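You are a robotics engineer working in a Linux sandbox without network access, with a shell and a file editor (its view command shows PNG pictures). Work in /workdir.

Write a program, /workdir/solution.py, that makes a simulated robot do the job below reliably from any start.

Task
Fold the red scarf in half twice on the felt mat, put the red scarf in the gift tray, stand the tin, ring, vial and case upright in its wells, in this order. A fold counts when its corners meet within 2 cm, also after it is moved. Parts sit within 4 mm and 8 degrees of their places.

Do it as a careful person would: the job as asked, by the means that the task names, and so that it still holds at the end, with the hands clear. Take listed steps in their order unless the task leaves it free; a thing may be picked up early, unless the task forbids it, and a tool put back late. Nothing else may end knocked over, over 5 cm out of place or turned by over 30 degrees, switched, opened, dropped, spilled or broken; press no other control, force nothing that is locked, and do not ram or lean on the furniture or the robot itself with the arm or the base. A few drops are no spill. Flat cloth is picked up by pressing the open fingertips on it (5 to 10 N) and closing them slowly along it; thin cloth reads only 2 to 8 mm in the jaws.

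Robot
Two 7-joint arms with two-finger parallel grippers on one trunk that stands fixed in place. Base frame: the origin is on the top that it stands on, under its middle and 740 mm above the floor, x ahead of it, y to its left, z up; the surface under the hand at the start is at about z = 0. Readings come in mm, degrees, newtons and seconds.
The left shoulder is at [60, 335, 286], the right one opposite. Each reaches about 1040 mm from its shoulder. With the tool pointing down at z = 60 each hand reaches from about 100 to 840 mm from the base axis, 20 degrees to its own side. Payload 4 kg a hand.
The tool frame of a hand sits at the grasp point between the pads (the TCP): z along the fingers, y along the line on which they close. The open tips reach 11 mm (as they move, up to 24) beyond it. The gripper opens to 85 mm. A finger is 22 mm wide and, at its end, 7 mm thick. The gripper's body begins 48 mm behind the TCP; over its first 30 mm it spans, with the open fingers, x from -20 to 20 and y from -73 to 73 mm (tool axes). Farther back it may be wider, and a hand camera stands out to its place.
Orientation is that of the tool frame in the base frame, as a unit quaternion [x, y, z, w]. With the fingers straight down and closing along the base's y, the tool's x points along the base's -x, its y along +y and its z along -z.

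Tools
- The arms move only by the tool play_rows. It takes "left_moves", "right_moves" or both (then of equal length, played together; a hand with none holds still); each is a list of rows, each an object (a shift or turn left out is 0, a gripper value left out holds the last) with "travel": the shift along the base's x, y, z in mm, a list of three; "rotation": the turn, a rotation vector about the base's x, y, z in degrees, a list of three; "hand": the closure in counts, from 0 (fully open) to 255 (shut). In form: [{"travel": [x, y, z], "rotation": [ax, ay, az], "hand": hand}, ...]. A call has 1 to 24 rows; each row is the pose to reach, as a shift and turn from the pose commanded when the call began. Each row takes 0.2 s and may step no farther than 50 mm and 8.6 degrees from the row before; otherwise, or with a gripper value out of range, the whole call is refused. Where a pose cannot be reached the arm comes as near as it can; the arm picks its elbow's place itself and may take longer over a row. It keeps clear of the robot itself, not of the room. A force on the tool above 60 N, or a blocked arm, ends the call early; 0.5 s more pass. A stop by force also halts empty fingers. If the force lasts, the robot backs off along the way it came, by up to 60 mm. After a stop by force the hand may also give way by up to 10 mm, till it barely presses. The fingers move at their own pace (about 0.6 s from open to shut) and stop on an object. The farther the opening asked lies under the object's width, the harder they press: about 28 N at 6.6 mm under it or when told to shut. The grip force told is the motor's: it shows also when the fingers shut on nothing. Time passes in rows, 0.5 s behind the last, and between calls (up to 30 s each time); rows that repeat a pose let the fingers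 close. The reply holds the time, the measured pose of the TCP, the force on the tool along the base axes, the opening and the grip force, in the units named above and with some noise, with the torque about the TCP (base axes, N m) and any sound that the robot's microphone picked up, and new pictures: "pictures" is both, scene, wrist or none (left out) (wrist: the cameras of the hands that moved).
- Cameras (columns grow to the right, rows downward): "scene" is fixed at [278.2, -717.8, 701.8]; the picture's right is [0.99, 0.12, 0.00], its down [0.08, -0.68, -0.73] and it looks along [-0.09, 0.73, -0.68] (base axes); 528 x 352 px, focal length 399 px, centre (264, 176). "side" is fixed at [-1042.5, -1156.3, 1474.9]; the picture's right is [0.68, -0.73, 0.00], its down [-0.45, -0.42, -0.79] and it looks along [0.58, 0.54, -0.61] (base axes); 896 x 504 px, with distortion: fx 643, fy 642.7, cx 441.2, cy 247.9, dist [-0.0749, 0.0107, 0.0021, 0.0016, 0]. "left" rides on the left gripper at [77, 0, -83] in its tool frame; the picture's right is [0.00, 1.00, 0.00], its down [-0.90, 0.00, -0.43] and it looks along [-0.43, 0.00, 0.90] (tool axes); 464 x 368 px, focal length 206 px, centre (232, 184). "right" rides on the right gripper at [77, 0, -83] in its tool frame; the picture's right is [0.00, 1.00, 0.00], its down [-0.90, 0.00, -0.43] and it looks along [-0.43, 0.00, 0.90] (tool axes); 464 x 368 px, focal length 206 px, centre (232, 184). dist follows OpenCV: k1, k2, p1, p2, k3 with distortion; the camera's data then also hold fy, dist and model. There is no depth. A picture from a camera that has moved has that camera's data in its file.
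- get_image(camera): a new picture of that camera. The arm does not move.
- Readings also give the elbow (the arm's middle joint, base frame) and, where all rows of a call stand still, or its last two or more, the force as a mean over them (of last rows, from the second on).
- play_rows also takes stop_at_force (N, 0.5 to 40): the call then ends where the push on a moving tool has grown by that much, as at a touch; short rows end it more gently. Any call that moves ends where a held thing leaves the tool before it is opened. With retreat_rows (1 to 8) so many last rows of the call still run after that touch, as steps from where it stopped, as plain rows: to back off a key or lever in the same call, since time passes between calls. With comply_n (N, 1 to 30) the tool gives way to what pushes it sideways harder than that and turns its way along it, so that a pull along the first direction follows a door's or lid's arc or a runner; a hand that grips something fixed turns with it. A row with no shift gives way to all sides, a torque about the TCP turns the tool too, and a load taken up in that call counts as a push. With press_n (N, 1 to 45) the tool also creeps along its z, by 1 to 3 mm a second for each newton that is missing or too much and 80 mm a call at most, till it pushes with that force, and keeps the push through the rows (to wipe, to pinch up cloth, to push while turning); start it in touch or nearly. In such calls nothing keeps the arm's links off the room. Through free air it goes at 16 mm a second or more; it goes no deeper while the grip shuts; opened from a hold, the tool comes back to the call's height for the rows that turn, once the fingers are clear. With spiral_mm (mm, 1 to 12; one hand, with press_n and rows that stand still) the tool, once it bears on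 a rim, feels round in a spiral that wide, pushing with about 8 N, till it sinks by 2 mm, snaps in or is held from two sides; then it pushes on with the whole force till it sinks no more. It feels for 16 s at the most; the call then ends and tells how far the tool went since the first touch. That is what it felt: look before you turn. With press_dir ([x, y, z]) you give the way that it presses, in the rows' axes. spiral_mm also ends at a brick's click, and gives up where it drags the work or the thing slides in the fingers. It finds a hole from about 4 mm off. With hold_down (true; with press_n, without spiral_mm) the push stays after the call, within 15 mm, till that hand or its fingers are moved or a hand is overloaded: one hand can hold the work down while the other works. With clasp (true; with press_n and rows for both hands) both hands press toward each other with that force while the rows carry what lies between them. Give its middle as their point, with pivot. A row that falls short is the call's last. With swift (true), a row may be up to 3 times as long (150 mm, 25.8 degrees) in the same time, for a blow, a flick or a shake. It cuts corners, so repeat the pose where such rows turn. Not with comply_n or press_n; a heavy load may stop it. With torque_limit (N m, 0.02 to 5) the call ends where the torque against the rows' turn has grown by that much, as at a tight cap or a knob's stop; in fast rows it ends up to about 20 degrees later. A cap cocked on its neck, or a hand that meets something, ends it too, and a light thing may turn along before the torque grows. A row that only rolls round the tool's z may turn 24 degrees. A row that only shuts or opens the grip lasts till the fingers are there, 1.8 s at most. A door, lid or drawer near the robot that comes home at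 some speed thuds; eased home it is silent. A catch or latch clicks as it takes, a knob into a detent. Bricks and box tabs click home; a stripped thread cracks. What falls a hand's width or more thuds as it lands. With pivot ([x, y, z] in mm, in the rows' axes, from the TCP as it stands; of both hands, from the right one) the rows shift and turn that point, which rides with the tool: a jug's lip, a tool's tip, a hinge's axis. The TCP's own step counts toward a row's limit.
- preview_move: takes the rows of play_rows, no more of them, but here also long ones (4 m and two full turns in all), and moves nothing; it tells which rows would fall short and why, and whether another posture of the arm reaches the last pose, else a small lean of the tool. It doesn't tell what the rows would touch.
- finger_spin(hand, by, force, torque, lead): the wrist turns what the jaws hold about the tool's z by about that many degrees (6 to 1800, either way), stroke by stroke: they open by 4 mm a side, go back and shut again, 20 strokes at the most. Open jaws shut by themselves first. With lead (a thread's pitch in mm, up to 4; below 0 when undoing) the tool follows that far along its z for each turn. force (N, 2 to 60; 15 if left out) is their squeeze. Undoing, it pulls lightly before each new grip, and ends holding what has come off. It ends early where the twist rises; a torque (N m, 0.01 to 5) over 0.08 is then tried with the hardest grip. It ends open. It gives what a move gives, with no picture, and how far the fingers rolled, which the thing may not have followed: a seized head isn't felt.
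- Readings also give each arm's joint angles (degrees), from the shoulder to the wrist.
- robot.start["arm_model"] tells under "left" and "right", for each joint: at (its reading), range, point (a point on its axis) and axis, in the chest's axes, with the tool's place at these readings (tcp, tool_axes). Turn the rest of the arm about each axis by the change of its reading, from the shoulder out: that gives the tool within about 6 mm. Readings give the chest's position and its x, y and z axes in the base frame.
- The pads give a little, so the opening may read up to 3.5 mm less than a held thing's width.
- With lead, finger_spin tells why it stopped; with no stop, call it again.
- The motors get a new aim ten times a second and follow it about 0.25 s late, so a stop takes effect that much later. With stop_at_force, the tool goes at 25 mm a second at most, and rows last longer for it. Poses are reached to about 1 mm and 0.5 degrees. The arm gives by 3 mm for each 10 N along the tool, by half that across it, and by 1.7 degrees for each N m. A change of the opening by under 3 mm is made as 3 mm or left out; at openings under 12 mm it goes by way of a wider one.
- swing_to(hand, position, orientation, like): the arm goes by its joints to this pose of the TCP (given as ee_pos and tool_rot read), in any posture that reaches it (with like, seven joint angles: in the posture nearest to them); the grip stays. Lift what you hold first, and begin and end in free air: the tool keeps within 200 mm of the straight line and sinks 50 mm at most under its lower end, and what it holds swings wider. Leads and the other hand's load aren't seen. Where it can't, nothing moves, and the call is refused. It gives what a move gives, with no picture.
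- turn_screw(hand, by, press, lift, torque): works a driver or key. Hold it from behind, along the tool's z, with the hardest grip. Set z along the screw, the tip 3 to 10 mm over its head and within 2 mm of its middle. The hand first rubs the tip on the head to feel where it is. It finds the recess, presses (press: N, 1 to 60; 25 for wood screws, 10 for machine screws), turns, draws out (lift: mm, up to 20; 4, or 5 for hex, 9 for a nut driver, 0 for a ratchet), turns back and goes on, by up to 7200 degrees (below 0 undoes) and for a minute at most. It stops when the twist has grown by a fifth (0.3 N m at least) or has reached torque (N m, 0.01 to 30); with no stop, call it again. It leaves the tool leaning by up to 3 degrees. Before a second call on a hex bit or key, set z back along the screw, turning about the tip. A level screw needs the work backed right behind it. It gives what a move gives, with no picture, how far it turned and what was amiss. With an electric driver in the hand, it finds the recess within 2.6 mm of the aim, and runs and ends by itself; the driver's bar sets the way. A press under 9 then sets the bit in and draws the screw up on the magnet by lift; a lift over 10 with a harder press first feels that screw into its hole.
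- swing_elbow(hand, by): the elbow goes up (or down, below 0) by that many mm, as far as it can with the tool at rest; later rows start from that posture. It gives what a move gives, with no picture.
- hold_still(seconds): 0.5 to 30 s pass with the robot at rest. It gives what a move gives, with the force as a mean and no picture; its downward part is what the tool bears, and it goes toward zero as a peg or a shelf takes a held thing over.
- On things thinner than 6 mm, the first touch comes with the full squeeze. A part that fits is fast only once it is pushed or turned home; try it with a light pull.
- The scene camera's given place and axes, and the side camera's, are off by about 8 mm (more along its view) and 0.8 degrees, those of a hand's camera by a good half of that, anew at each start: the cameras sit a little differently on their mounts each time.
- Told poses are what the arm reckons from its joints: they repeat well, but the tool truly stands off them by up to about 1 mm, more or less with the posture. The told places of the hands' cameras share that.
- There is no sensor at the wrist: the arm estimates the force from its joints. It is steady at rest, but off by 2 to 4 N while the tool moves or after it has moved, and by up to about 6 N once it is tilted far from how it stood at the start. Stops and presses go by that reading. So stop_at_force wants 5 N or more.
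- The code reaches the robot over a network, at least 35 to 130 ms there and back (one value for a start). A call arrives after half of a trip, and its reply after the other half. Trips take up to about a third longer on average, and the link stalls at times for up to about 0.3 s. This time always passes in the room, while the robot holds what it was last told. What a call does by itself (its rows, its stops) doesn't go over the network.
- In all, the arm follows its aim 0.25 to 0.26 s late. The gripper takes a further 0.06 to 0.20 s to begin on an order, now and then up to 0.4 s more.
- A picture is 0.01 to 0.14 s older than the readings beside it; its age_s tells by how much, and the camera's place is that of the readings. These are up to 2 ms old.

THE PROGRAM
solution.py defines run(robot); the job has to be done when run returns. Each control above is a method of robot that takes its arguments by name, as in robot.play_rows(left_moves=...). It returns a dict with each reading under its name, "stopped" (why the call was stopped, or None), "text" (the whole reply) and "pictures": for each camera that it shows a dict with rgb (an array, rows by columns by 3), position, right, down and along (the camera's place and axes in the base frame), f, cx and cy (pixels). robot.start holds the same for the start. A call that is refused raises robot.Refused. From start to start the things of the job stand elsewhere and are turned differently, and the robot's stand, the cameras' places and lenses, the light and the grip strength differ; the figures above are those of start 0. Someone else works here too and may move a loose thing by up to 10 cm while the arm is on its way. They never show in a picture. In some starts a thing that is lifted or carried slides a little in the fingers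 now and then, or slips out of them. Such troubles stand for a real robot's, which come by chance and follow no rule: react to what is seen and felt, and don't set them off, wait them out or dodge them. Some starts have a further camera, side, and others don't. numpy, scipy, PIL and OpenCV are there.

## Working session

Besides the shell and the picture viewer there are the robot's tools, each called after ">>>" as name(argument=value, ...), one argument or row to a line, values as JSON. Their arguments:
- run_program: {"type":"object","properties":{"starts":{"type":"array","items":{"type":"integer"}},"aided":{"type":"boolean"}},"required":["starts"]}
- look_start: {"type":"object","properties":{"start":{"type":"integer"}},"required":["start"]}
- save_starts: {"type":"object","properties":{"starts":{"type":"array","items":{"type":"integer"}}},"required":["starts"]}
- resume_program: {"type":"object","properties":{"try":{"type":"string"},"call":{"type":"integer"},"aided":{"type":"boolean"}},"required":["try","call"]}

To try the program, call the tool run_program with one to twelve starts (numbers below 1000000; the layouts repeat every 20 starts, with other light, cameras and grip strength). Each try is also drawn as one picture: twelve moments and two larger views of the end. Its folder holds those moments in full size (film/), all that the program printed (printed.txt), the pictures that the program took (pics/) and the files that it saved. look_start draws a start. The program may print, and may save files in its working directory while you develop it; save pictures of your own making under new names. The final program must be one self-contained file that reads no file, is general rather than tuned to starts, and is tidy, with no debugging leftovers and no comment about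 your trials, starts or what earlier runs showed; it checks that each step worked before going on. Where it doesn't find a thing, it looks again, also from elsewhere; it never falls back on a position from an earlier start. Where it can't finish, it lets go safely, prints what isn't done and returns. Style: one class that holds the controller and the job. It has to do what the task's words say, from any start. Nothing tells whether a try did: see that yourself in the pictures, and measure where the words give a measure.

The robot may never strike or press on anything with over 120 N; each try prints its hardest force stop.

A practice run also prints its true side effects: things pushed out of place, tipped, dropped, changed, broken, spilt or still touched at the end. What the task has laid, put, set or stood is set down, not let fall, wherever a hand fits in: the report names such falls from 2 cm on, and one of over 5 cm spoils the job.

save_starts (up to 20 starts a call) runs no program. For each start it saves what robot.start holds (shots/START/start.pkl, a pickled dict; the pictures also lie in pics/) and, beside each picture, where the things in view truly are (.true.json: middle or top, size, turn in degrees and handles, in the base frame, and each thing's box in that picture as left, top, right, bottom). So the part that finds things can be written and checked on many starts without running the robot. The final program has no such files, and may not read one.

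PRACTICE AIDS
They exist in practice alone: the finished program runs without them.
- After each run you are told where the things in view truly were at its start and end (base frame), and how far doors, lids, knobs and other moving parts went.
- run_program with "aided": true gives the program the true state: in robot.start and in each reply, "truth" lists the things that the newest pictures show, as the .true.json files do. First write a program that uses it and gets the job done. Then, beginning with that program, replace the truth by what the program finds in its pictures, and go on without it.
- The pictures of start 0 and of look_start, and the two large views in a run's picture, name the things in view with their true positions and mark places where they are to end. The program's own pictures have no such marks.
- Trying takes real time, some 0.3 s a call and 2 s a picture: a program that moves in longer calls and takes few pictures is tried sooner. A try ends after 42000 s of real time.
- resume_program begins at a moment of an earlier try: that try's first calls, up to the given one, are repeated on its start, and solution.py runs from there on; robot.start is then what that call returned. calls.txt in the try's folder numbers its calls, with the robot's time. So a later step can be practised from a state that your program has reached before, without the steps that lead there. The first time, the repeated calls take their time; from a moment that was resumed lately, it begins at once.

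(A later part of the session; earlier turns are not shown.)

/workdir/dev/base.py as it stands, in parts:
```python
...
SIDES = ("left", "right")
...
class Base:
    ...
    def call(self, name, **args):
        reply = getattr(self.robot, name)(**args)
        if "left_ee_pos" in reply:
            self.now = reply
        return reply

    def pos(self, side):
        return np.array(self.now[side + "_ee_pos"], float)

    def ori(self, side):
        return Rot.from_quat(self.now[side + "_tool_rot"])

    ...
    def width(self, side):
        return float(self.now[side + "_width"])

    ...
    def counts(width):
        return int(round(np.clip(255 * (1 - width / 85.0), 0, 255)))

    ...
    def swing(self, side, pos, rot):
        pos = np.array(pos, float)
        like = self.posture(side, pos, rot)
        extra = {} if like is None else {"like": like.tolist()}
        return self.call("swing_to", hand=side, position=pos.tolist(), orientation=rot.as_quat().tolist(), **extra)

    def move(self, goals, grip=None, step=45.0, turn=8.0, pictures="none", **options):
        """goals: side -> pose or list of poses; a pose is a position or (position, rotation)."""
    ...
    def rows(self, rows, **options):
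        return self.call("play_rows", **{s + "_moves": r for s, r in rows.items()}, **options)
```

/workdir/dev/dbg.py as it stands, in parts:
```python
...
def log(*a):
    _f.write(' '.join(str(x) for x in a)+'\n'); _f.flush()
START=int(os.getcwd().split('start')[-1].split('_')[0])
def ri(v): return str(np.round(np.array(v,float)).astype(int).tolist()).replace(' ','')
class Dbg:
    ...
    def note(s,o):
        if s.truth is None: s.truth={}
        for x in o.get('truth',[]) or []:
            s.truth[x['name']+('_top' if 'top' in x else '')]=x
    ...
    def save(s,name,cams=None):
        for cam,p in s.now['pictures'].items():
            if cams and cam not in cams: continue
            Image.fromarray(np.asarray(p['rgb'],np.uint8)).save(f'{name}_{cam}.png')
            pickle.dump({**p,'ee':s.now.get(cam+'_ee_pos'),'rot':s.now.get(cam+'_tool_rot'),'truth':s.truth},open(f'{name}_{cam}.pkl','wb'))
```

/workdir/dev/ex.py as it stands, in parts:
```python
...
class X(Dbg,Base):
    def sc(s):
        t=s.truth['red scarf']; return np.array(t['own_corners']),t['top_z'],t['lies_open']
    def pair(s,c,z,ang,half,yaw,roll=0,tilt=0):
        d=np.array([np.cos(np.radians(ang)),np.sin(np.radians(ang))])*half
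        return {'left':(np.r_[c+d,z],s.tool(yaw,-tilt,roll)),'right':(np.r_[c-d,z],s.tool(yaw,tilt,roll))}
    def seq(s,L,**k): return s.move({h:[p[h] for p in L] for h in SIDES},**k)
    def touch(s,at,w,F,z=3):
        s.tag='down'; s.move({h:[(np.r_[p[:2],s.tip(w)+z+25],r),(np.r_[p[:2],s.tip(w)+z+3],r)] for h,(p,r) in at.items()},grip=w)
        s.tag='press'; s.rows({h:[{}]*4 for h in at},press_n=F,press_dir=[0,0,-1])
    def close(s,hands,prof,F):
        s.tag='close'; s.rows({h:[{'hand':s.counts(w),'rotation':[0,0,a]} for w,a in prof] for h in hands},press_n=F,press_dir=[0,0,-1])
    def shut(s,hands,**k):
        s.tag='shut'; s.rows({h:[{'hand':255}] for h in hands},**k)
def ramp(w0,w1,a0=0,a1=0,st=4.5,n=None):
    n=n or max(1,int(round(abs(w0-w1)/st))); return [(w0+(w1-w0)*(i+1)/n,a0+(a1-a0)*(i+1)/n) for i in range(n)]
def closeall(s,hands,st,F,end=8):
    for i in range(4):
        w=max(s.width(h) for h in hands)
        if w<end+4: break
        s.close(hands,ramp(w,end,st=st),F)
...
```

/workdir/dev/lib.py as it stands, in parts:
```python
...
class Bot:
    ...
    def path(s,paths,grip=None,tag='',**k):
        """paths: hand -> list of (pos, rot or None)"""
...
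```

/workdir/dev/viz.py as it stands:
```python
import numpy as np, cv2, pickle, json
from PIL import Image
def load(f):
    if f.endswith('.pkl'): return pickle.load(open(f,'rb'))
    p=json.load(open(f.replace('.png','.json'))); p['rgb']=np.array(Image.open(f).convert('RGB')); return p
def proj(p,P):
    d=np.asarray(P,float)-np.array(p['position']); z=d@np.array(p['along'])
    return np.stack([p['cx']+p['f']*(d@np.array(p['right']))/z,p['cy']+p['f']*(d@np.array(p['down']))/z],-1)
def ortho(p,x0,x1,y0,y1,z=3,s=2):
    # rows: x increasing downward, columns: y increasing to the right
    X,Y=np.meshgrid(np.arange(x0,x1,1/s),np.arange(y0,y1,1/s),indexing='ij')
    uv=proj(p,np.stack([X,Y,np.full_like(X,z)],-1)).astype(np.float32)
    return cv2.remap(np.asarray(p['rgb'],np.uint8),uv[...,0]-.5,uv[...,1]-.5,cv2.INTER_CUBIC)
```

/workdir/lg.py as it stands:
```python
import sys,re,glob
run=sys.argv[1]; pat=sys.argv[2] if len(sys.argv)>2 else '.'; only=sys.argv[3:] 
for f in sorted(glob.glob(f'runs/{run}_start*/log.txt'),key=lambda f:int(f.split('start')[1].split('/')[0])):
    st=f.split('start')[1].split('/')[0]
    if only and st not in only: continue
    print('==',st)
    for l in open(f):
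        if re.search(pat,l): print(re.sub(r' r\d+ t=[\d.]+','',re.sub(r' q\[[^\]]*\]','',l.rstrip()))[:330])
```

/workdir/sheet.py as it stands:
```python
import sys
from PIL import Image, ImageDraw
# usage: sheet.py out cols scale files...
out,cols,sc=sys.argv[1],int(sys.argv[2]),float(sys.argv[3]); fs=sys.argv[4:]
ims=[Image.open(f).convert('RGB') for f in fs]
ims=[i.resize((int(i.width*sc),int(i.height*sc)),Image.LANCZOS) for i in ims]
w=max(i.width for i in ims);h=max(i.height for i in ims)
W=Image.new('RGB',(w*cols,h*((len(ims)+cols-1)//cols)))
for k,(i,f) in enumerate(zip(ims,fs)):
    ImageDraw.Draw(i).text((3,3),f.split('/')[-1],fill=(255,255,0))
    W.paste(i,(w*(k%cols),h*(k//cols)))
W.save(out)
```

```bash
cd /workdir; cat > /tmp/v.py <<'E'
import sys; sys.path.insert(0,'dev')
from viz import *
ims=[]
for f in ['f_left','f_right','g_left','f_scene','l_left','l_right']:
    p=load(f'runs/007_start1/{f}.pkl'); im=ortho(p,240,640,110,350,3,1.3).copy()
    for y in range(150,350,50): cv2.line(im,(int((y-110)*1.3),0),(int((y-110)*1.3),10),(255,255,0),1)
    ims.append(im)
Image.fromarray(np.vstack([np.hstack(ims[:3]),np.hstack(ims[3:])])).save('/tmp/a.png')
E
python3 /tmp/v.py
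```

```text
(no output)
```

View /tmp/a.png

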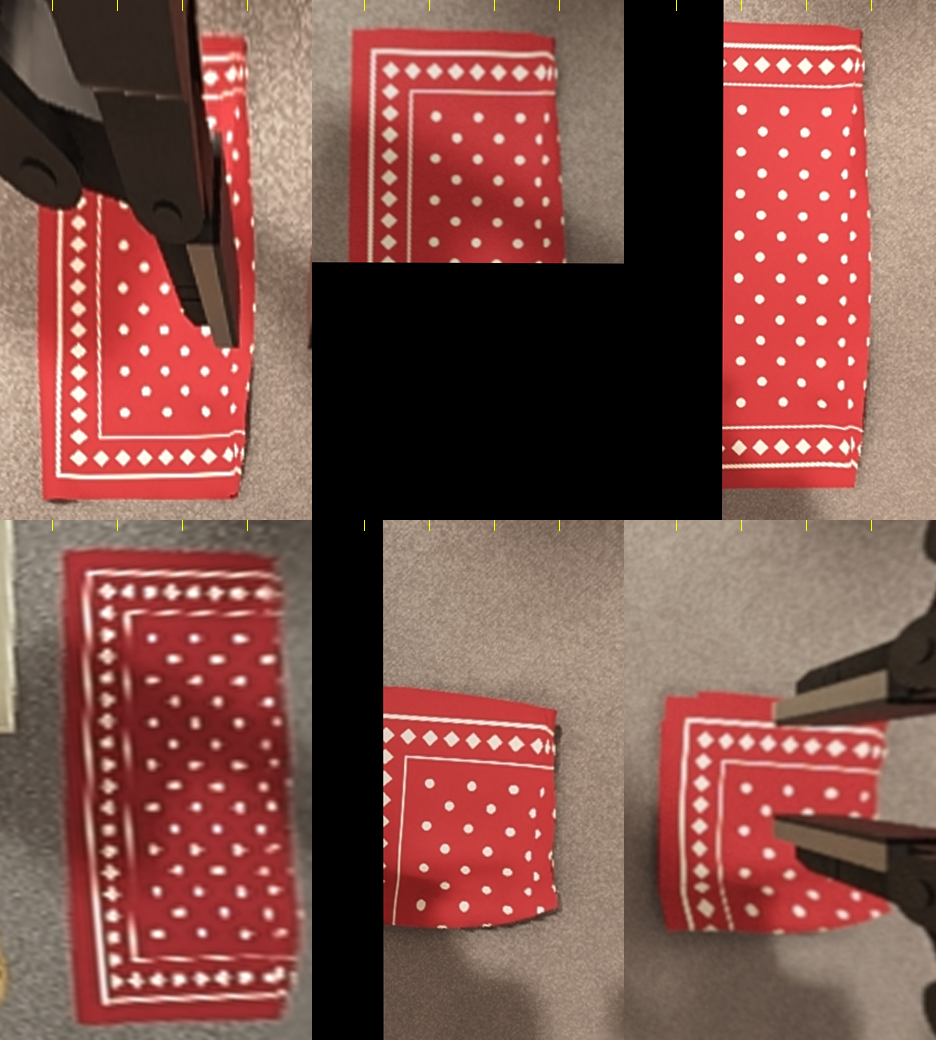

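```bash
cd /workdir
cat > solution.py <<'E'
import sys; sys.path.insert(0,'/workdir/dev')
from ex import *
S=[13+20*i for i in range(2,14)]
PAR=[(v,off) for v in (1,2,3,4) for off in (12,36,60)]
def run(robot):
    b=X(robot); b.note(robot.start); v,off=PAR[S.index(START)]; F=8; w=70
    c=np.array(b.truth['red scarf']['centre'][:2])+[off,0]; half=180-36
    for h,(p,r) in b.pair(c,150,90,half,270).items(): b.swing(h,p,r)
    b.touch(b.pair(c,0,90,half,315),w,F); b.close(SIDES,ramp(w,w-20),F); t1=b.sc()[1]; t2=0
    yaw=315
    if v==4: b.closeall(SIDES,4.5,F)
    else:
        b.tag='up'; b.seq([b.pair(c,55,90,half,315)],pictures='wrist'); b.save('w'); t2=b.sc()[1]
        if v>1: yaw=270; b.seq([b.pair(c,55,90,half,270)],grip=60)
        if v==3:
            b.touch(b.pair(c,0,90,half,270),60,F); b.close(SIDES,ramp(60,45),F); t2=b.sc()[1]
        b.tag='air'; b.seq([b.pair(c,31,90,half,yaw)],step=15)
        b.rows({h:[{'hand':b.counts(x)} for x,_ in ramp(b.width('left'),8,st=8)] for h in SIDES})
    b.shut(SIDES,pictures='wrist'); b.save('a')
    log('T',START,'v',v,'off',off,'t1',t1,t2,'top',b.sc()[1],'W',b.width('left'),b.width('right'),ri(b.sc()[0][:,:2]-c))
    if min(b.width(h) for h in SIDES)<.3: return
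    half-=2; H=230+off
    b.tag='lift'; b.seq([b.pair(c,H,90,half,yaw)],step=25)
    st=np.array([440,-90.]); dy=yaw-270
    b.tag='turn'; b.seq([b.pair(c+(st-c)*f,H,90-90*f,half,yaw-90*f) for f in np.arange(1,7)/6],step=20,turn=4)
    b.call('hold_still',seconds=1.0); b.seq([b.pair(st,H,0,half,yaw-90)],pictures='both'); b.save('h')
    C,top,_=b.sc(); L=H-24-C[:,2]; Lb,Lt=L[:2].mean(),L[2:].mean()
    log('T  hang L',ri(L),'y',ri(C[:,1]-st[1]),'x',ri(C[:,0]),'top',top-(H-24))
    def rep(t):
        C,top,op=b.sc(); log('T  ',t,'hand',ri(b.pos('left')-[0,st[1],27]),'B-T L',ri((C[0]-C[3])[:2]),'R',ri((C[1]-C[2])[:2]),'B',ri(C[:2,:2]-[0,st[1]]),'z',ri(C[:,2]),'top',top)
    P=lambda u,h:b.pair(st+[0,u],h+27,0,half,yaw-90)
    d=Lb-Lt; b.tag='lay'
    if d>45:
        b.seq([P(0,Lb+5),P(25,Lb-25),P((d-10)*.95,Lt+10)],step=12); rep('fwd')
        u=-20; b.seq([P(u,Lt+10)],step=12); rep('back')
    else:
        u=0; b.seq([P(0,Lb+5)],step=12)
    b.seq([P(u+15,Lt-25),P(u+15+Lt-60,25)],step=12,pictures='both'); b.save('l'); rep('laid')
    for k,keep in enumerate((12,5,0,0)):
        C=b.sc()[0][:,:2]; B=C[[0,1]]; T=C[[3,2]]
        ang=lambda Q:np.arctan2(*(Q[0]-Q[1])[::-1]); a=ang(B)-ang(T); R=Rot.from_euler('z',a)
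        goal={}
        for h in SIDES:
            p=b.pos(h); q=R.apply(p-np.r_[T.mean(0),0])+np.r_[B.mean(0),0]-[0,keep,0]
            q[1]=max(q[1],p[1]); goal[h]=(q,R*b.ori(h))
        b.tag='steer'; b.move(goal,step=8,pictures='wrist' if k==3 else 'none'); rep('steer')
    b.save('s')
    b.tag='open'; b.rows({h:[{'hand':b.counts(25)}] for h in SIDES}); rep('open')
    b.move({h:b.pos(h)+[0,0,60] for h in SIDES},step=20); 
    b.seq([b.pair(st+[0,90],230,0,150,180)],pictures='both'); b.save('f'); rep('end')
E
```

```text
(no output)
```

>>> run_program(
  starts=[53,73,93,113,133,153,173,193,213,233,253,273],
  aided=true,
)

```text
start 53: the program ran to its end; ended at 50 s after 9 calls; force stops 0; side effects: neckerchief is still touched; picture: runs/011_start53/film.png
truly, at the start (base frame, mm): red scarf middle [400.0, 53.0, 3.0], its own corners [[220.0, 233.0, 3.0], [220.0, -127.0, 3.0], [580.0, -127.0, 3.0], [580.0, 233.0, 3.0]], 100% lying open; felt mat top [460.0, 73.0, 3.0], turned 90.0 degrees; gift tray top [292.0, -337.0, 4.0], turned 90.0 degrees; hair pin tin middle [490.0, -626.0, 13.0], turned -103.0 degrees; wooden scarf ring middle [248.0, -629.0, 13.0], turned 62.0 degrees; glitter vial middle [131.0, -597.0, 21.0], turned -55.0 degrees; brooch case middle [358.0, -616.0, 15.0], turned -176.0 degrees; bare hair stick middle [232.0, -784.0, 22.0], turned -90.0 degrees; bare hair stick middle [232.0, -746.0, 22.0], turned -90.0 degrees; bare hair stick middle [232.0, -822.0, 22.0], turned -90.0 degrees; stick rest middle [210.0, -785.0, 11.0], turned -90.0 degrees; pearl bead middle [210.0, -930.0, 11.0], turned -90.0 degrees; pearl bead middle [260.0, -930.0, 11.0], turned -90.0 degrees; spacer bead middle [160.0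, -930.0, 8.0], turned -90.0 degrees; bead tray middle [210.0, -1030.0, 5.0], turned -90.0 degrees
truly, at the end (base frame, mm): red scarf middle [398.0, 48.0, 4.0], its own corners [[240.0, 239.0, 3.0], [241.0, -121.0, 3.0], [538.0, -148.0, 8.0], [572.0, 206.0, 3.0]], 89% lying open; felt mat top [460.0, 73.0, 3.0], turned 90.0 degrees; gift tray top [292.0, -337.0, 4.0], turned 90.0 degrees; hair pin tin middle [490.0, -626.0, 13.0], turned -103.0 degrees; wooden scarf ring middle [248.0, -629.0, 13.0], turned 62.0 degrees; glitter vial middle [131.0, -597.0, 21.0], turned -55.0 degrees; brooch case middle [358.0, -616.0, 15.0], turned -176.0 degrees; folded teal t-shirt middle [345.0, 468.0, 31.0], turned -89.0 degrees; folded teal t-shirt middle [355.0, 472.0, 10.0], turned -91.0 degrees; small wicker basket middle [560.0, -394.0, 20.0], turned -97.0 degrees; gift tray middle [292.0, -377.0, 15.0], turned -90.0 degrees; wicker basket middle [645.0, 543.0, 45.0], turned -90.0 degrees; teal t-shirt middle [648.0, 552.0, 40.0], its own corners (two of the hem, then the upper outer ends) [[569.0, 547.0, 9.0], [641.0, 556.0, 9.0], [697.0, 454.0, 9.0], [593.0, 629.0, 9.0]], the middle of its top edge [732.0, 530.0, 13.0], 20% lying open

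start 73: the program ran to its end; ended at 83 s after 23 calls; force stops 0; side effects: none; picture: runs/011_start73/film.png
truly, at the start (base frame, mm): red scarf middle [400.0, 53.0, 3.0], its own corners [[220.0, 233.0, 3.0], [220.0, -127.0, 3.0], [580.0, -127.0, 3.0], [580.0, 233.0, 3.0]], 100% lying open; felt mat top [460.0, 73.0, 3.0], turned 90.0 degrees; gift tray top [292.0, -338.0, 4.0], turned 90.0 degrees; hair pin tin middle [490.0, -626.0, 13.0], turned -103.0 degrees; wooden scarf ring middle [248.0, -629.0, 13.0], turned 62.0 degrees; glitter vial middle [131.0, -597.0, 21.0], turned -55.0 degrees; brooch case middle [358.0, -616.0, 15.0], turned -176.0 degrees; bare hair stick middle [232.0, -785.0, 22.0], turned -90.0 degrees; bare hair stick middle [232.0, -747.0, 22.0], turned -90.0 degrees; bare hair stick middle [232.0, -823.0, 22.0], turned -90.0 degrees; stick rest middle [210.0, -785.0, 11.0], turned -90.0 degrees; pearl bead middle [210.0, -930.0, 11.0], turned -90.0 degrees; pearl bead middle [260.0, -930.0, 11.0], turned -90.0 degrees; spacer bead middle [160.0, -930.0, 8.0], turned -90.0 degrees; bead tray middle [210.0, -1030.0, 5.0], turned -90.0 degrees; small wicker basket middle [560.0, -394.0, 20.0], turned -97.0 degrees
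truly, at the end (base frame, mm): red scarf middle [570.0, 30.0, 12.0], its own corners [[755.0, -31.0, 0.0], [400.0, 22.0, 3.0], [390.0, -1.0, 6.0], [676.0, -43.0, 3.0]], 28% lying open; felt mat top [460.0, 73.0, 3.0], turned 90.0 degrees; gift tray top [292.0, -338.0, 4.0], turned 90.0 degrees; hair pin tin middle [490.0, -626.0, 13.0], turned -103.0 degrees; wooden scarf ring middle [248.0, -629.0, 13.0], turned 62.0 degrees; glitter vial middle [131.0, -597.0, 21.0], turned -55.0 degrees; brooch case middle [358.0, -616.0, 15.0], turned -176.0 degrees

start 93: the program ran to its end; ended at 57 s after 9 calls; force stops 0; side effects: neckerchief is still touched; picture: runs/011_start93/film.png
truly, at the start (base frame, mm): red scarf middle [400.0, 53.0, 3.0], its own corners [[220.0, 233.0, 3.0], [220.0, -127.0, 3.0], [580.0, -127.0, 3.0], [580.0, 233.0, 3.0]], 100% lying open; felt mat top [460.0, 73.0, 3.0], turned 90.0 degrees; gift tray top [292.0, -338.0, 4.0], turned 90.0 degrees; hair pin tin middle [490.0, -626.0, 13.0], turned -103.0 degrees; wooden scarf ring middle [248.0, -629.0, 13.0], turned 62.0 degrees; glitter vial middle [131.0, -597.0, 21.0], turned -55.0 degrees; brooch case middle [358.0, -616.0, 15.0], turned -176.0 degrees; bare hair stick middle [232.0, -747.0, 22.0], turned -90.0 degrees; bare hair stick middle [232.0, -785.0, 22.0], turned -90.0 degrees; stick rest middle [210.0, -785.0, 11.0], turned -90.0 degrees; bare hair stick middle [232.0, -823.0, 22.0], turned -90.0 degrees; gift tray middle [292.0, -378.0, 15.0], turned -90.0 degrees; small wicker basket middle [560.0, -394.0, 20.0], turned -97.0 degrees; hair stick pattern card middle [619.0, -945.0, 133.0], turned -90.0 degrees; pearl bead middle [260.0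, -930.0, 11.0], turned -90.0 degrees; pearl bead middle [210.0, -930.0, 11.0], turned -90.0 degrees
truly, at the end (base frame, mm): red scarf middle [411.0, 50.0, 4.0], its own corners [[242.0, 234.0, 3.0], [250.0, -126.0, 3.0], [561.0, -138.0, 7.0], [579.0, 213.0, 3.0]], 90% lying open; felt mat top [460.0, 73.0, 3.0], turned 90.0 degrees; gift tray top [292.0, -338.0, 4.0], turned 90.0 degrees; hair pin tin middle [490.0, -626.0, 13.0], turned -103.0 degrees; wooden scarf ring middle [248.0, -629.0, 13.0], turned 62.0 degrees; glitter vial middle [131.0, -597.0, 21.0], turned -55.0 degrees; brooch case middle [358.0, -616.0, 15.0], turned -176.0 degrees; folded teal t-shirt middle [345.0, 468.0, 31.0], turned -89.0 degrees; folded teal t-shirt middle [355.0, 472.0, 10.0], turned -91.0 degrees; small wicker basket middle [560.0, -394.0, 20.0], turned -97.0 degrees; gift tray middle [292.0, -378.0, 15.0], turned -90.0 degrees; wicker basket middle [645.0, 542.0, 45.0], turned -90.0 degrees; teal t-shirt middle [648.0, 552.0, 40.0], its own corners (two of the hem, then the upper outer ends) [[569.0, 547.0, 9.0], [641.0, 556.0, 9.0], [697.0, 453.0, 9.0], [593.0, 629.0, 9.0]], the middle of its top edge [732.0, 529.0, 13.0], 20% lying open

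start 113: the program ran to its end; ended at 34 s after 10 calls; force stops 0; side effects: none; picture: runs/011_start113/film.png
truly, at the start (base frame, mm): red scarf middle [400.0, 53.0, 3.0], its own corners [[220.0, 233.0, 3.0], [220.0, -127.0, 3.0], [580.0, -127.0, 3.0], [580.0, 233.0, 3.0]], 100% lying open; felt mat top [460.0, 73.0, 3.0], turned 90.0 degrees; gift tray top [292.0, -337.0, 4.0], turned 90.0 degrees; hair pin tin middle [490.0, -626.0, 13.0], turned -103.0 degrees; wooden scarf ring middle [248.0, -629.0, 13.0], turned 62.0 degrees; glitter vial middle [131.0, -597.0, 21.0], turned -55.0 degrees; brooch case middle [358.0, -616.0, 15.0], turned -176.0 degrees; bare hair stick middle [232.0, -784.0, 22.0], turned -90.0 degrees; bare hair stick middle [232.0, -746.0, 22.0], turned -90.0 degrees; bare hair stick middle [232.0, -822.0, 22.0], turned -90.0 degrees; stick rest middle [210.0, -785.0, 11.0], turned -90.0 degrees; pearl bead middle [210.0, -930.0, 11.0], turned -90.0 degrees; pearl bead middle [260.0, -930.0, 11.0], turned -90.0 degrees; spacer bead middle [160.0, -930.0, 8.0], turned -90.0 degrees; bead tray middle [210.0, -1030.0, 5.0], turned -90.0 degrees; gift tray middle [292.0, -377.0, 15.0], turned -90.0 degrees
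truly, at the end (base frame, mm): red scarf middle [402.0, 56.0, 3.0], its own corners [[238.0, 243.0, 3.0], [234.0, -116.0, 3.0], [563.0, -131.0, 3.0], [570.0, 225.0, 3.0]], 92% lying open; felt mat top [460.0, 73.0, 3.0], turned 90.0 degrees; gift tray top [292.0, -337.0, 4.0], turned 90.0 degrees; hair pin tin middle [490.0, -626.0, 13.0], turned -103.0 degrees; wooden scarf ring middle [248.0, -629.0, 13.0], turned 62.0 degrees; glitter vial middle [131.0, -597.0, 21.0], turned -55.0 degrees; brooch case middle [358.0, -616.0, 15.0], turned -176.0 degrees; folded teal t-shirt middle [345.0, 468.0, 31.0], turned -89.0 degrees; folded teal t-shirt middle [355.0, 472.0, 10.0], turned -91.0 degrees; small wicker basket middle [560.0, -394.0, 20.0], turned -97.0 degrees; gift tray middle [292.0, -377.0, 15.0], turned -90.0 degrees; wicker basket middle [645.0, 543.0, 45.0], turned -90.0 degrees; teal t-shirt middle [648.0, 552.0, 40.0], its own corners (two of the hem, then the upper outer ends) [[569.0, 547.0, 9.0], [641.0, 556.0, 9.0], [697.0, 454.0, 9.0], [593.0, 629.0, 9.0]], the middle of its top edge [732.0, 530.0, 13.0], 20% lying open

start 133: the program ran to its end; ended at 68 s after 24 calls; force stops 0; side effects: none; picture: runs/011_start133/film.png
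truly, at the start (base frame, mm): red scarf middle [400.0, 53.0, 3.0], its own corners [[220.0, 233.0, 3.0], [220.0, -127.0, 3.0], [580.0, -127.0, 3.0], [580.0, 233.0, 3.0]], 100% lying open; felt mat top [460.0, 73.0, 3.0], turned 90.0 degrees; gift tray top [292.0, -337.0, 4.0], turned 90.0 degrees; hair pin tin middle [490.0, -626.0, 13.0], turned -103.0 degrees; wooden scarf ring middle [248.0, -629.0, 13.0], turned 62.0 degrees; glitter vial middle [131.0, -597.0, 21.0], turned -55.0 degrees; brooch case middle [358.0, -616.0, 15.0], turned -176.0 degrees; bare hair stick middle [232.0, -784.0, 22.0], turned -90.0 degrees; bare hair stick middle [232.0, -746.0, 22.0], turned -90.0 degrees; bare hair stick middle [232.0, -822.0, 22.0], turned -90.0 degrees; stick rest middle [210.0, -785.0, 11.0], turned -90.0 degrees; pearl bead middle [210.0, -930.0, 11.0], turned -90.0 degrees; pearl bead middle [260.0, -930.0, 11.0], turned -90.0 degrees; spacer bead middle [160.0, -930.0, 8.0], turned -90.0 degrees; bead tray middle [210.0, -1030.0, 5.0], turned -90.0 degrees; small wicker basket middle [560.0, -394.0, 20.0], turned -97.0 degrees
truly, at the end (base frame, mm): red scarf middle [554.0, -60.0, 10.0], its own corners [[743.0, -111.0, 2.0], [385.0, -92.0, 3.0], [354.0, -100.0, 3.0], [698.0, -110.0, 3.0]], 35% lying open; felt mat top [460.0, 73.0, 3.0], turned 90.0 degrees; gift tray top [292.0, -337.0, 4.0], turned 90.0 degrees; hair pin tin middle [490.0, -626.0, 13.0], turned -103.0 degrees; wooden scarf ring middle [248.0, -629.0, 13.0], turned 62.0 degrees; glitter vial middle [131.0, -597.0, 21.0], turned -55.0 degrees; brooch case middle [358.0, -616.0, 15.0], turned -176.0 degrees

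start 153: the program ran to its end; ended at 59 s after 10 calls; force stops 0; side effects: neckerchief is still touched; picture: runs/011_start153/film.png
truly, at the start (base frame, mm): red scarf middle [400.0, 53.0, 3.0], its own corners [[220.0, 233.0, 3.0], [220.0, -127.0, 3.0], [580.0, -127.0, 3.0], [580.0, 233.0, 3.0]], 100% lying open; felt mat top [460.0, 73.0, 3.0], turned 90.0 degrees; gift tray top [292.0, -338.0, 4.0], turned 90.0 degrees; hair pin tin middle [490.0, -626.0, 13.0], turned -103.0 degrees; wooden scarf ring middle [248.0, -629.0, 13.0], turned 62.0 degrees; glitter vial middle [131.0, -597.0, 21.0], turned -55.0 degrees; brooch case middle [358.0, -616.0, 15.0], turned -176.0 degrees; bare hair stick middle [232.0, -747.0, 22.0], turned -90.0 degrees; bare hair stick middle [232.0, -785.0, 22.0], turned -90.0 degrees; stick rest middle [210.0, -785.0, 11.0], turned -90.0 degrees; bare hair stick middle [232.0, -823.0, 22.0], turned -90.0 degrees; pearl bead middle [210.0, -930.0, 11.0], turned -90.0 degrees; spacer bead middle [160.0, -930.0, 8.0], turned -90.0 degrees; pearl bead middle [260.0, -930.0, 11.0], turned -90.0 degrees; gift tray middle [292.0, -378.0, 15.0], turned -90.0 degrees
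truly, at the end (base frame, mm): red scarf middle [406.0, 51.0, 5.0], its own corners [[242.0, 235.0, 3.0], [245.0, -125.0, 3.0], [544.0, -137.0, 12.0], [562.0, 214.0, 3.0]], 88% lying open; felt mat top [460.0, 73.0, 3.0], turned 90.0 degrees; gift tray top [292.0, -338.0, 4.0], turned 90.0 degrees; hair pin tin middle [490.0, -626.0, 13.0], turned -103.0 degrees; wooden scarf ring middle [248.0, -629.0, 13.0], turned 62.0 degrees; glitter vial middle [131.0, -597.0, 21.0], turned -55.0 degrees; brooch case middle [358.0, -616.0, 15.0], turned -176.0 degrees; folded teal t-shirt middle [345.0, 468.0, 31.0], turned -89.0 degrees; folded teal t-shirt middle [355.0, 472.0, 10.0], turned -91.0 degrees; small wicker basket middle [560.0, -394.0, 20.0], turned -97.0 degrees; gift tray middle [292.0, -378.0, 15.0], turned -90.0 degrees; wicker basket middle [645.0, 542.0, 45.0], turned -90.0 degrees; teal t-shirt middle [648.0, 552.0, 40.0], its own corners (two of the hem, then the upper outer ends) [[569.0, 547.0, 9.0], [641.0, 556.0, 9.0], [697.0, 453.0, 9.0], [593.0, 629.0, 9.0]], the middle of its top edge [732.0, 529.0, 13.0], 20% lying open

start 173: the program ran to its end; ended at 44 s after 13 calls; force stops 0; side effects: neckerchief is still touched; picture: runs/011_start173/film.png
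truly, at the start (base frame, mm): red scarf middle [400.0, 53.0, 3.0], its own corners [[220.0, 233.0, 3.0], [220.0, -127.0, 3.0], [580.0, -127.0, 3.0], [580.0, 233.0, 3.0]], 100% lying open; felt mat top [460.0, 73.0, 3.0], turned 90.0 degrees; gift tray top [292.0, -338.0, 4.0], turned 90.0 degrees; hair pin tin middle [490.0, -626.0, 13.0], turned -103.0 degrees; wooden scarf ring middle [248.0, -629.0, 13.0], turned 62.0 degrees; glitter vial middle [131.0, -597.0, 21.0], turned -55.0 degrees; brooch case middle [358.0, -616.0, 15.0], turned -176.0 degrees; bare hair stick middle [232.0, -785.0, 22.0], turned -90.0 degrees; bare hair stick middle [232.0, -747.0, 22.0], turned -90.0 degrees; bare hair stick middle [232.0, -823.0, 22.0], turned -90.0 degrees; stick rest middle [210.0, -785.0, 11.0], turned -90.0 degrees; pearl bead middle [210.0, -930.0, 11.0], turned -90.0 degrees; pearl bead middle [260.0, -930.0, 11.0], turned -90.0 degrees; spacer bead middle [160.0, -930.0, 8.0], turned -90.0 degrees; bead tray middle [210.0, -1030.0, 5.0], turned -90.0 degrees; small wicker basket middle [560.0, -394.0, 20.0], turned -97.0 degrees
truly, at the end (base frame, mm): red scarf middle [406.0, 50.0, 5.0], its own corners [[279.0, 242.0, 3.0], [260.0, -117.0, 3.0], [532.0, -141.0, 3.0], [547.0, 216.0, 3.0]], 77% lying open; felt mat top [460.0, 73.0, 3.0], turned 90.0 degrees; gift tray top [292.0, -338.0, 4.0], turned 90.0 degrees; hair pin tin middle [490.0, -626.0, 13.0], turned -103.0 degrees; wooden scarf ring middle [248.0, -629.0, 13.0], turned 62.0 degrees; glitter vial middle [131.0, -597.0, 21.0], turned -55.0 degrees; brooch case middle [358.0, -616.0, 15.0], turned -176.0 degrees; folded teal t-shirt middle [345.0, 468.0, 31.0], turned -89.0 degrees;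 folded teal t-shirt middle [355.0, 472.0, 10.0], turned -91.0 degrees; small wicker basket middle [560.0, -394.0, 20.0], turned -97.0 degrees; gift tray middle [292.0, -378.0, 15.0], turned -90.0 degrees; wicker basket middle [645.0, 542.0, 45.0], turned -90.0 degrees; teal t-shirt middle [648.0, 552.0, 40.0], its own corners (two of the hem, then the upper outer ends) [[569.0, 547.0, 9.0], [641.0, 556.0, 9.0], [697.0, 453.0, 9.0], [593.0, 629.0, 9.0]], the middle of its top edge [732.0, 529.0, 13.0], 20% lying open

start 193: the program ran to its end; ended at 74 s after 27 calls; force stops 0; side effects: none; picture: runs/011_start193/film.png
truly, at the start (base frame, mm): red scarf middle [400.0, 53.0, 3.0], its own corners [[220.0, 233.0, 3.0], [220.0, -127.0, 3.0], [580.0, -127.0, 3.0], [580.0, 233.0, 3.0]], 100% lying open; felt mat top [460.0, 73.0, 3.0], turned 90.0 degrees; gift tray top [292.0, -337.0, 4.0], turned 90.0 degrees; hair pin tin middle [490.0, -626.0, 13.0], turned -103.0 degrees; wooden scarf ring middle [248.0, -629.0, 13.0], turned 62.0 degrees; glitter vial middle [131.0, -597.0, 21.0], turned -55.0 degrees; brooch case middle [358.0, -616.0, 15.0], turned -176.0 degrees; bare hair stick middle [232.0, -746.0, 22.0], turned -90.0 degrees; bare hair stick middle [232.0, -784.0, 22.0], turned -90.0 degrees; stick rest middle [210.0, -785.0, 11.0], turned -90.0 degrees; bare hair stick middle [232.0, -822.0, 22.0], turned -90.0 degrees; small wicker basket middle [560.0, -394.0, 20.0], turned -97.0 degrees; pearl bead middle [210.0, -930.0, 11.0], turned -90.0 degrees; spacer bead middle [160.0, -930.0, 8.0], turned -90.0 degrees; pearl bead middle [260.0, -930.0, 11.0], turned -90.0 degrees; gift tray middle [292.0, -377.0, 15.0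], turned -90.0 degrees
truly, at the end (base frame, mm): red scarf middle [528.0, 1.0, 11.0], its own corners [[716.0, -23.0, 4.0], [365.0, -3.0, 3.0], [349.0, -25.0, 3.0], [691.0, -29.0, 7.0]], 30% lying open; felt mat top [460.0, 73.0, 3.0], turned 90.0 degrees; gift tray top [292.0, -337.0, 4.0], turned 90.0 degrees; hair pin tin middle [490.0, -626.0, 13.0], turned -103.0 degrees; wooden scarf ring middle [248.0, -629.0, 13.0], turned 62.0 degrees; glitter vial middle [131.0, -597.0, 21.0], turned -55.0 degrees; brooch case middle [358.0, -616.0, 15.0], turned -176.0 degrees

start 213: the program ran to its end; ended at 62 s after 13 calls; force stops 0; side effects: neckerchief is still touched; picture: runs/011_start213/film.png
truly, at the start (base frame, mm): red scarf middle [400.0, 53.0, 3.0], its own corners [[220.0, 233.0, 3.0], [220.0, -127.0, 3.0], [580.0, -127.0, 3.0], [580.0, 233.0, 3.0]], 100% lying open; felt mat top [460.0, 73.0, 3.0], turned 90.0 degrees; gift tray top [292.0, -337.0, 4.0], turned 90.0 degrees; hair pin tin middle [490.0, -626.0, 13.0], turned -103.0 degrees; wooden scarf ring middle [248.0, -629.0, 13.0], turned 62.0 degrees; glitter vial middle [131.0, -597.0, 21.0], turned -55.0 degrees; brooch case middle [358.0, -616.0, 15.0], turned -176.0 degrees; bare hair stick middle [232.0, -784.0, 22.0], turned -90.0 degrees; bare hair stick middle [232.0, -746.0, 22.0], turned -90.0 degrees; bare hair stick middle [232.0, -822.0, 22.0], turned -90.0 degrees; stick rest middle [210.0, -785.0, 11.0], turned -90.0 degrees; pearl bead middle [210.0, -930.0, 11.0], turned -90.0 degrees; pearl bead middle [260.0, -930.0, 11.0], turned -90.0 degrees; spacer bead middle [160.0, -930.0, 8.0], turned -90.0 degrees; bead tray middle [210.0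, -1030.0, 5.0], turned -90.0 degrees
truly, at the end (base frame, mm): red scarf middle [415.0, 57.0, 5.0], its own corners [[260.0, 238.0, 3.0], [270.0, -122.0, 3.0], [533.0, -127.0, 3.0], [544.0, 223.0, 3.0]], 77% lying open; felt mat top [460.0, 73.0, 3.0], turned 90.0 degrees; gift tray top [292.0, -337.0, 4.0], turned 90.0 degrees; hair pin tin middle [490.0, -626.0, 13.0], turned -103.0 degrees; wooden scarf ring middle [248.0, -629.0, 13.0], turned 62.0 degrees; glitter vial middle [131.0, -597.0, 21.0], turned -55.0 degrees; brooch case middle [358.0, -616.0, 15.0], turned -176.0 degrees; folded teal t-shirt middle [345.0, 468.0, 31.0], turned -89.0 degrees; folded teal t-shirt middle [355.0, 472.0, 10.0], turned -91.0 degrees; small wicker basket middle [560.0, -394.0, 20.0], turned -97.0 degrees; gift tray middle [292.0, -377.0, 15.0], turned -90.0 degrees; wicker basket middle [645.0, 543.0, 45.0], turned -90.0 degrees; teal t-shirt middle [648.0, 552.0, 40.0], its own corners (two of the hem, then the upper outer ends) [[569.0, 547.0, 9.0], [641.0, 556.0, 9.0], [697.0, 454.0, 9.0], [593.0, 629.0, 9.0]], the middle of its top edge [732.0, 530.0, 13.0], 20% lying open

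start 233: the program ran to its end; ended at 67 s after 20 calls; force stops 0; side effects: none; picture: runs/011_start233/film.png
truly, at the start (base frame, mm): red scarf middle [400.0, 53.0, 3.0], its own corners [[220.0, 233.0, 3.0], [220.0, -127.0, 3.0], [580.0, -127.0, 3.0], [580.0, 233.0, 3.0]], 100% lying open; felt mat top [460.0, 73.0, 3.0], turned 90.0 degrees; gift tray top [292.0, -338.0, 4.0], turned 90.0 degrees; hair pin tin middle [490.0, -626.0, 13.0], turned -103.0 degrees; wooden scarf ring middle [248.0, -629.0, 13.0], turned 62.0 degrees; glitter vial middle [131.0, -597.0, 21.0], turned -55.0 degrees; brooch case middle [358.0, -616.0, 15.0], turned -176.0 degrees; bare hair stick middle [232.0, -785.0, 22.0], turned -90.0 degrees; bare hair stick middle [232.0, -747.0, 22.0], turned -90.0 degrees; bare hair stick middle [232.0, -823.0, 22.0], turned -90.0 degrees; stick rest middle [210.0, -785.0, 11.0], turned -90.0 degrees; pearl bead middle [210.0, -930.0, 11.0], turned -90.0 degrees; pearl bead middle [260.0, -930.0, 11.0], turned -90.0 degrees; spacer bead middle [160.0, -930.0, 8.0], turned -90.0 degrees; bead tray middle [210.0, -1030.0, 5.0], turned -90.0 degrees; gift tray middle [292.0, -378.0, 15.0], turned -90.0 degrees
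truly, at the end (base frame, mm): red scarf middle [459.0, 230.0, 9.0], its own corners [[647.0, 187.0, 7.0], [297.0, 199.0, 3.0], [281.0, 132.0, 10.0], [621.0, 158.0, 5.0]], 41% lying open; felt mat top [460.0, 73.0, 3.0], turned 90.0 degrees; gift tray top [292.0, -338.0, 4.0], turned 90.0 degrees; hair pin tin middle [490.0, -626.0, 13.0], turned -103.0 degrees; wooden scarf ring middle [248.0, -629.0, 13.0], turned 62.0 degrees; glitter vial middle [131.0, -597.0, 21.0], turned -55.0 degrees; brooch case middle [358.0, -616.0, 15.0], turned -176.0 degrees

start 253: the program ran to its end; ended at 76 s after 23 calls; force stops 0; side effects: none; picture: runs/011_start253/film.png
truly, at the start (base frame, mm): red scarf middle [400.0, 53.0, 3.0], its own corners [[220.0, 233.0, 3.0], [220.0, -127.0, 3.0], [580.0, -127.0, 3.0], [580.0, 233.0, 3.0]], 100% lying open; felt mat top [460.0, 73.0, 3.0], turned 90.0 degrees; gift tray top [292.0, -337.0, 4.0], turned 90.0 degrees; hair pin tin middle [490.0, -626.0, 13.0], turned -103.0 degrees; wooden scarf ring middle [248.0, -629.0, 13.0], turned 62.0 degrees; glitter vial middle [131.0, -597.0, 21.0], turned -55.0 degrees; brooch case middle [358.0, -616.0, 15.0], turned -176.0 degrees; bare hair stick middle [232.0, -746.0, 22.0], turned -90.0 degrees; bare hair stick middle [232.0, -784.0, 22.0], turned -90.0 degrees; stick rest middle [210.0, -785.0, 11.0], turned -90.0 degrees; bare hair stick middle [232.0, -822.0, 22.0], turned -90.0 degrees; pearl bead middle [210.0, -930.0, 11.0], turned -90.0 degrees; spacer bead middle [160.0, -930.0, 8.0], turned -90.0 degrees; pearl bead middle [260.0, -930.0, 11.0], turned -90.0 degrees; gift tray middle [292.0, -377.0, 15.0], turned -90.0 degrees
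truly, at the end (base frame, mm): red scarf middle [327.0, -110.0, 19.0], its own corners [[291.0, 101.0, 3.0], [311.0, -224.0, 3.0], [288.0, -237.0, 6.0], [486.0, -128.0, 16.0]], 46% lying open; felt mat top [460.0, 73.0, 3.0], turned 90.0 degrees; gift tray top [292.0, -337.0, 4.0], turned 90.0 degrees; hair pin tin middle [490.0, -626.0, 13.0], turned -103.0 degrees; wooden scarf ring middle [248.0, -629.0, 13.0], turned 62.0 degrees; glitter vial middle [131.0, -597.0, 21.0], turned -55.0 degrees; brooch case middle [358.0, -616.0, 15.0], turned -176.0 degrees

start 273: the program ran to its end; ended at 74 s after 21 calls; force stops 0; side effects: none; picture: runs/011_start273/film.png
truly, at the start (base frame, mm): red scarf middle [400.0, 53.0, 3.0], its own corners [[220.0, 233.0, 3.0], [220.0, -127.0, 3.0], [580.0, -127.0, 3.0], [580.0, 233.0, 3.0]], 100% lying open; felt mat top [460.0, 73.0, 3.0], turned 90.0 degrees; gift tray top [292.0, -338.0, 4.0], turned 90.0 degrees; hair pin tin middle [490.0, -626.0, 13.0], turned -103.0 degrees; wooden scarf ring middle [248.0, -629.0, 13.0], turned 62.0 degrees; glitter vial middle [131.0, -597.0, 21.0], turned -55.0 degrees; brooch case middle [358.0, -616.0, 15.0], turned -176.0 degrees; bare hair stick middle [232.0, -747.0, 22.0], turned -90.0 degrees; bare hair stick middle [232.0, -785.0, 22.0], turned -90.0 degrees; stick rest middle [210.0, -785.0, 11.0], turned -90.0 degrees; bare hair stick middle [232.0, -823.0, 22.0], turned -90.0 degrees; small wicker basket middle [560.0, -394.0, 20.0], turned -97.0 degrees; pearl bead middle [210.0, -930.0, 11.0], turned -90.0 degrees; spacer bead middle [160.0, -930.0, 8.0], turned -90.0 degrees; pearl bead middle [260.0, -930.0, 11.0], turned -90.0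 degrees; gift tray middle [292.0, -378.0, 15.0], turned -90.0 degrees
truly, at the end (base frame, mm): red scarf middle [473.0, -25.0, 15.0], its own corners [[636.0, -68.0, 3.0], [287.0, -49.0, 3.0], [308.0, -57.0, 14.0], [606.0, -75.0, 21.0]], 30% lying open; felt mat top [460.0, 73.0, 3.0], turned 90.0 degrees; gift tray top [292.0, -338.0, 4.0], turned 90.0 degrees; hair pin tin middle [490.0, -626.0, 13.0], turned -103.0 degrees; wooden scarf ring middle [248.0, -629.0, 13.0], turned 62.0 degrees; glitter vial middle [131.0, -597.0, 21.0], turned -55.0 degrees; brooch case middle [358.0, -616.0, 15.0], turned -176.0 degrees; small wicker basket middle [560.0, -394.0, 20.0], turned -97.0 degrees
```

```bash
cd /workdir; python3 lg.py 011 '^T|REFUSED' | cut -c1-170
```

```text
== 53
T 53 v 1 off 12 t1 22.0 22.0 top 24.0 W 0.0 1.6 [[-172,186],[-171,-174],[126,-201],[160,153]]
== 73
T 73 v 1 off 36 t1 28.0 27.0 top 21.0 W 1.6 1.6 [[-175,203],[-187,-157],[114,-179],[124,161]]
T  hang L [159,175,64,108] y [24,18,-93,-31] x [641,285,279,600] top 10.0
T   fwd hand [582,67,97] B-T L [42,29] R [6,56] B [[644,38],[285,29]] z [3,3,35,3] top 110.0
T   back hand [581,-19,96] B-T L [45,62] R [-6,120] B [[644,38],[286,29]] z [3,3,20,3] top 109.0
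T   laid hand [583,21,25] B-T L [52,61] R [-4,107] B [[644,38],[285,29]] z [3,3,16,3] top 40.0
T   steer hand [616,70,25] B-T L [66,37] R [1,46] B [[668,43],[308,60]] z [3,3,10,3] top 47.0
T   steer hand [650,104,25] B-T L [73,9] R [2,30] B [[698,48],[340,83]] z [3,3,5,3] top 45.0
T   steer hand [690,115,25] B-T L [76,4] R [4,22] B [[735,57],[378,102]] z [3,3,5,3] top 45.0
T   steer hand [700,108,26] B-T L [79,15] R [11,18] B [[755,59],[400,112]] z [1,3,8,3] top 46.0
T   open hand [699,106,26] B-T L [79,12] R [10,23] B [[755,59],[400,112]] z [0,3,6,3] top 44.0
T   end hand [590,90,202] B-T L [79,12] R [10,23] B [[755,59],[400,112]] z [0,3,6,3] top 44.0
== 93
T 93 v 1 off 60 t1 13.0 20.0 top 21.0 W 0.0 1.6 [[-218,181],[-210,-179],[101,-191],[119,160]]
== 113
T 113 v 2 off 12 t1 3.0 3.0 top 3.0 W 0.0 0.0 [[-174,190],[-178,-169],[151,-184],[158,172]]
== 133
T 133 v 2 off 36 t1 21.0 25.0 top 22.0 W 1.6 1.6 [[-165,202],[-203,-156],[113,-195],[142,154]]
T  hang L [165,202,109,143] y [-21,2,11,-8] x [639,283,243,589] top 14.0
T   fwd hand [582,45,136] B-T L [53,-20] R [42,-51] B [[641,-2],[285,1]] z [3,3,30,4] top 153.0
T   back hand [582,-20,136] B-T L [53,-6] R [42,3] B [[641,-2],[285,-2]] z [3,3,33,4] top 154.0
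T   laid hand [582,61,24] B-T L [59,8] R [39,14] B [[640,-2],[284,-3]] z [3,3,3,3] top 40.0
T   steer hand [631,61,23] B-T L [50,1] R [36,12] B [[679,-13],[320,-13]] z [3,3,3,3] top 41.0
T   steer hand [677,61,25] B-T L [46,0] R [32,14] B [[721,-19],[362,-8]] z [3,3,3,3] top 41.0
T   steer hand [698,61,24] B-T L [46,-2] R [32,7] B [[741,-21],[382,-4]] z [3,3,3,3] top 41.0
T   steer hand [701,62,25] B-T L [45,-1] R [32,4] B [[743,-21],[385,-2]] z [2,3,3,3] top 42.0
T   open hand [700,63,24] B-T L [45,-1] R [31,8] B [[743,-21],[385,-2]] z [2,3,3,3] top 34.0
T   end hand [591,90,202] B-T L [45,-1] R [31,8] B [[743,-21],[385,-2]] z [2,3,3,3] top 34.0
== 153
T 153 v 2 off 60 t1 18.0 25.0 top 17.0 W 1.6 0.0 [[-218,182],[-215,-178],[84,-190],[102,161]]
== 173
T 173 v 3 off 12 t1 15.0 28.0 top 24.0 W 0.0 2.1 [[-133,189],[-152,-170],[120,-194],[135,163]]
== 193
T 193 v 3 off 36 t1 20.0 21.0 top 24.0 W 1.9 1.7 [[-170,187],[-168,-173],[98,-187],[114,166]]
T  hang L [167,174,94,113] y [13,9,-6,-4] x [632,273,253,602] top 18.0
T   fwd hand [581,54,114] B-T L [29,-9] R [25,-8] B [[632,4],[278,21]] z [3,3,24,19] top 134.0
T   back hand [582,-20,113] B-T L [29,28] R [26,26] B [[630,4],[278,22]] z [11,3,25,3] top 134.0
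T   laid hand [583,38,26] B-T L [31,30] R [19,17] B [[630,8],[278,23]] z [3,3,3,3] top 46.0
T   steer hand [606,56,25] B-T L [27,33] R [18,22] B [[652,29],[301,33]] z [3,3,3,4] top 45.0
T   steer hand [626,83,25] B-T L [25,33] R [18,20] B [[673,40],[323,46]] z [4,3,3,3] top 45.0
T   steer hand [645,116,25] B-T L [25,35] R [17,20] B [[696,60],[345,65]] z [4,3,3,4] top 45.0
T   steer hand [663,150,25] B-T L [24,16] R [14,22] B [[716,67],[365,87]] z [4,3,3,8] top 45.0
T   open hand [662,149,25] B-T L [25,6] R [16,22] B [[716,67],[365,87]] z [4,3,3,7] top 30.0
T   end hand [590,90,204] B-T L [25,6] R [16,22] B [[716,67],[365,87]] z [4,3,3,7] top 30.0
== 213
T 213 v 3 off 60 t1 22.0 27.0 top 26.0 W 0.0 1.6 [[-200,185],[-190,-175],[73,-180],[84,170]]
== 233
T 233 v 4 off 12 t1 15.0 0 top 27.0 W 2.1 1.8 [[-148,201],[-153,-159],[130,-182],[136,162]]
T  hang L [116,129,126,115] y [95,40,-44,-37] x [610,279,273,597] top 21.0
T   laid hand [582,76,26] B-T L [-26,153] R [18,68] B [[560,105],[281,29]] z [3,3,4,5] top 50.0
T   steer hand [536,215,25] B-T L [2,84] R [2,72] B [[592,183],[264,78]] z [3,5,6,5] top 49.0
T   steer hand [533,292,26] B-T L [17,42] R [-1,71] B [[605,214],[264,146]] z [10,4,6,7] top 50.0
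T   steer hand [557,337,25] B-T L [23,33] R [7,70] B [[625,247],[275,218]] z [4,4,7,5] top 49.0
T   steer hand [589,374,25] B-T L [26,30] R [14,69] B [[646,277],[295,287]] z [4,4,8,5] top 49.0
T   open hand [589,374,25] B-T L [26,29] R [16,67] B [[647,277],[297,289]] z [7,3,10,5] top 30.0
T   end hand [590,90,203] B-T L [26,29] R [16,67] B [[647,277],[297,289]] z [7,3,10,5] top 30.0
== 253
T 253 v 4 off 36 t1 16.0 0 top 19.0 W 8.0 1.3 [[-182,196],[-175,-164],[109,-179],[117,160]]
T  hang L [239,239,236,226] y [191,-134,-147,-38] x [291,311,288,486] top -183.0
T   laid hand [582,186,25] B-T L [-195,229] R [23,13] B [[291,191],[311,-134]] z [3,3,6,16] top 59.0
T   steer hand [244,281,24] B-T L [-195,229] R [23,13] B [[291,191],[311,-134]] z [3,3,6,16] top 59.0
T   steer hand [242,280,25] B-T L [-195,229] R [23,13] B [[291,191],[311,-134]] z [3,3,6,16] top 59.0
T   steer hand [241,281,25] B-T L [-195,229] R [23,13] B [[291,191],[311,-134]] z [3,3,6,16] top 59.0
T   steer hand [234,280,26] B-T L [-195,229] R [23,13] B [[291,191],[311,-134]] z [3,3,6,16] top 59.0
T   open hand [234,279,26] B-T L [-195,229] R [23,13] B [[291,191],[311,-134]] z [3,3,6,16] top 59.0
T   end hand [589,89,202] B-T L [-195,229] R [23,13] B [[291,191],[311,-134]] z [3,3,6,16] top 59.0
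== 273
T 273 v 4 off 60 t1 22.0 0 top 23.0 W 1.6 1.6 [[-204,200],[-203,-160],[93,-177],[91,165]]
T  hang L [212,199,44,68] y [13,15,-84,-52] x [628,269,274,570] top 19.0
T   fwd hand [582,132,66] B-T L [52,-45] R [-5,-43] B [[621,24],[267,12]] z [6,3,18,19] top 87.0
T   back hand [582,-20,66] B-T L [62,44] R [-62,93] B [[619,20],[270,10]] z [3,11,31,10] top 88.0
T   laid hand [582,-9,25] B-T L [56,66] R [-50,93] B [[619,20],[272,13]] z [4,6,3,4] top 46.0
T   steer hand [591,42,26] B-T L [63,49] R [-9,19] B [[622,23],[274,15]] z [3,3,21,5] top 46.0
T   steer hand [611,88,26] B-T L [28,7] R [-18,8] B [[630,23],[281,27]] z [3,3,13,16] top 48.0
T   steer hand [616,95,25] B-T L [28,8] R [-19,10] B [[633,23],[285,35]] z [3,3,14,20] top 48.0
T   steer hand [620,104,25] B-T L [24,2] R [-22,7] B [[635,22],[287,41]] z [3,3,13,24] top 47.0
T   open hand [620,104,26] B-T L [30,7] R [-20,7] B [[636,22],[287,41]] z [3,3,14,21] top 48.0
T   end hand [590,89,202] B-T L [30,7] R [-21,8] B [[636,22],[287,41]] z [3,3,14,21] top 48.0
```

```bash
cd /workdir; python3 sheet.py /tmp/a.png 3 1 runs/011_start73/w_left.png runs/011_start73/w_right.png runs/011_start133/w_left.png runs/011_start133/f_right.png runs/011_start133/f_left.png runs/011_start133/h_scene.png runs/011_start113/w_left.png runs/011_start113/w_right.png runs/011_start193/f_scene.png
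```

```text
(no output)
```

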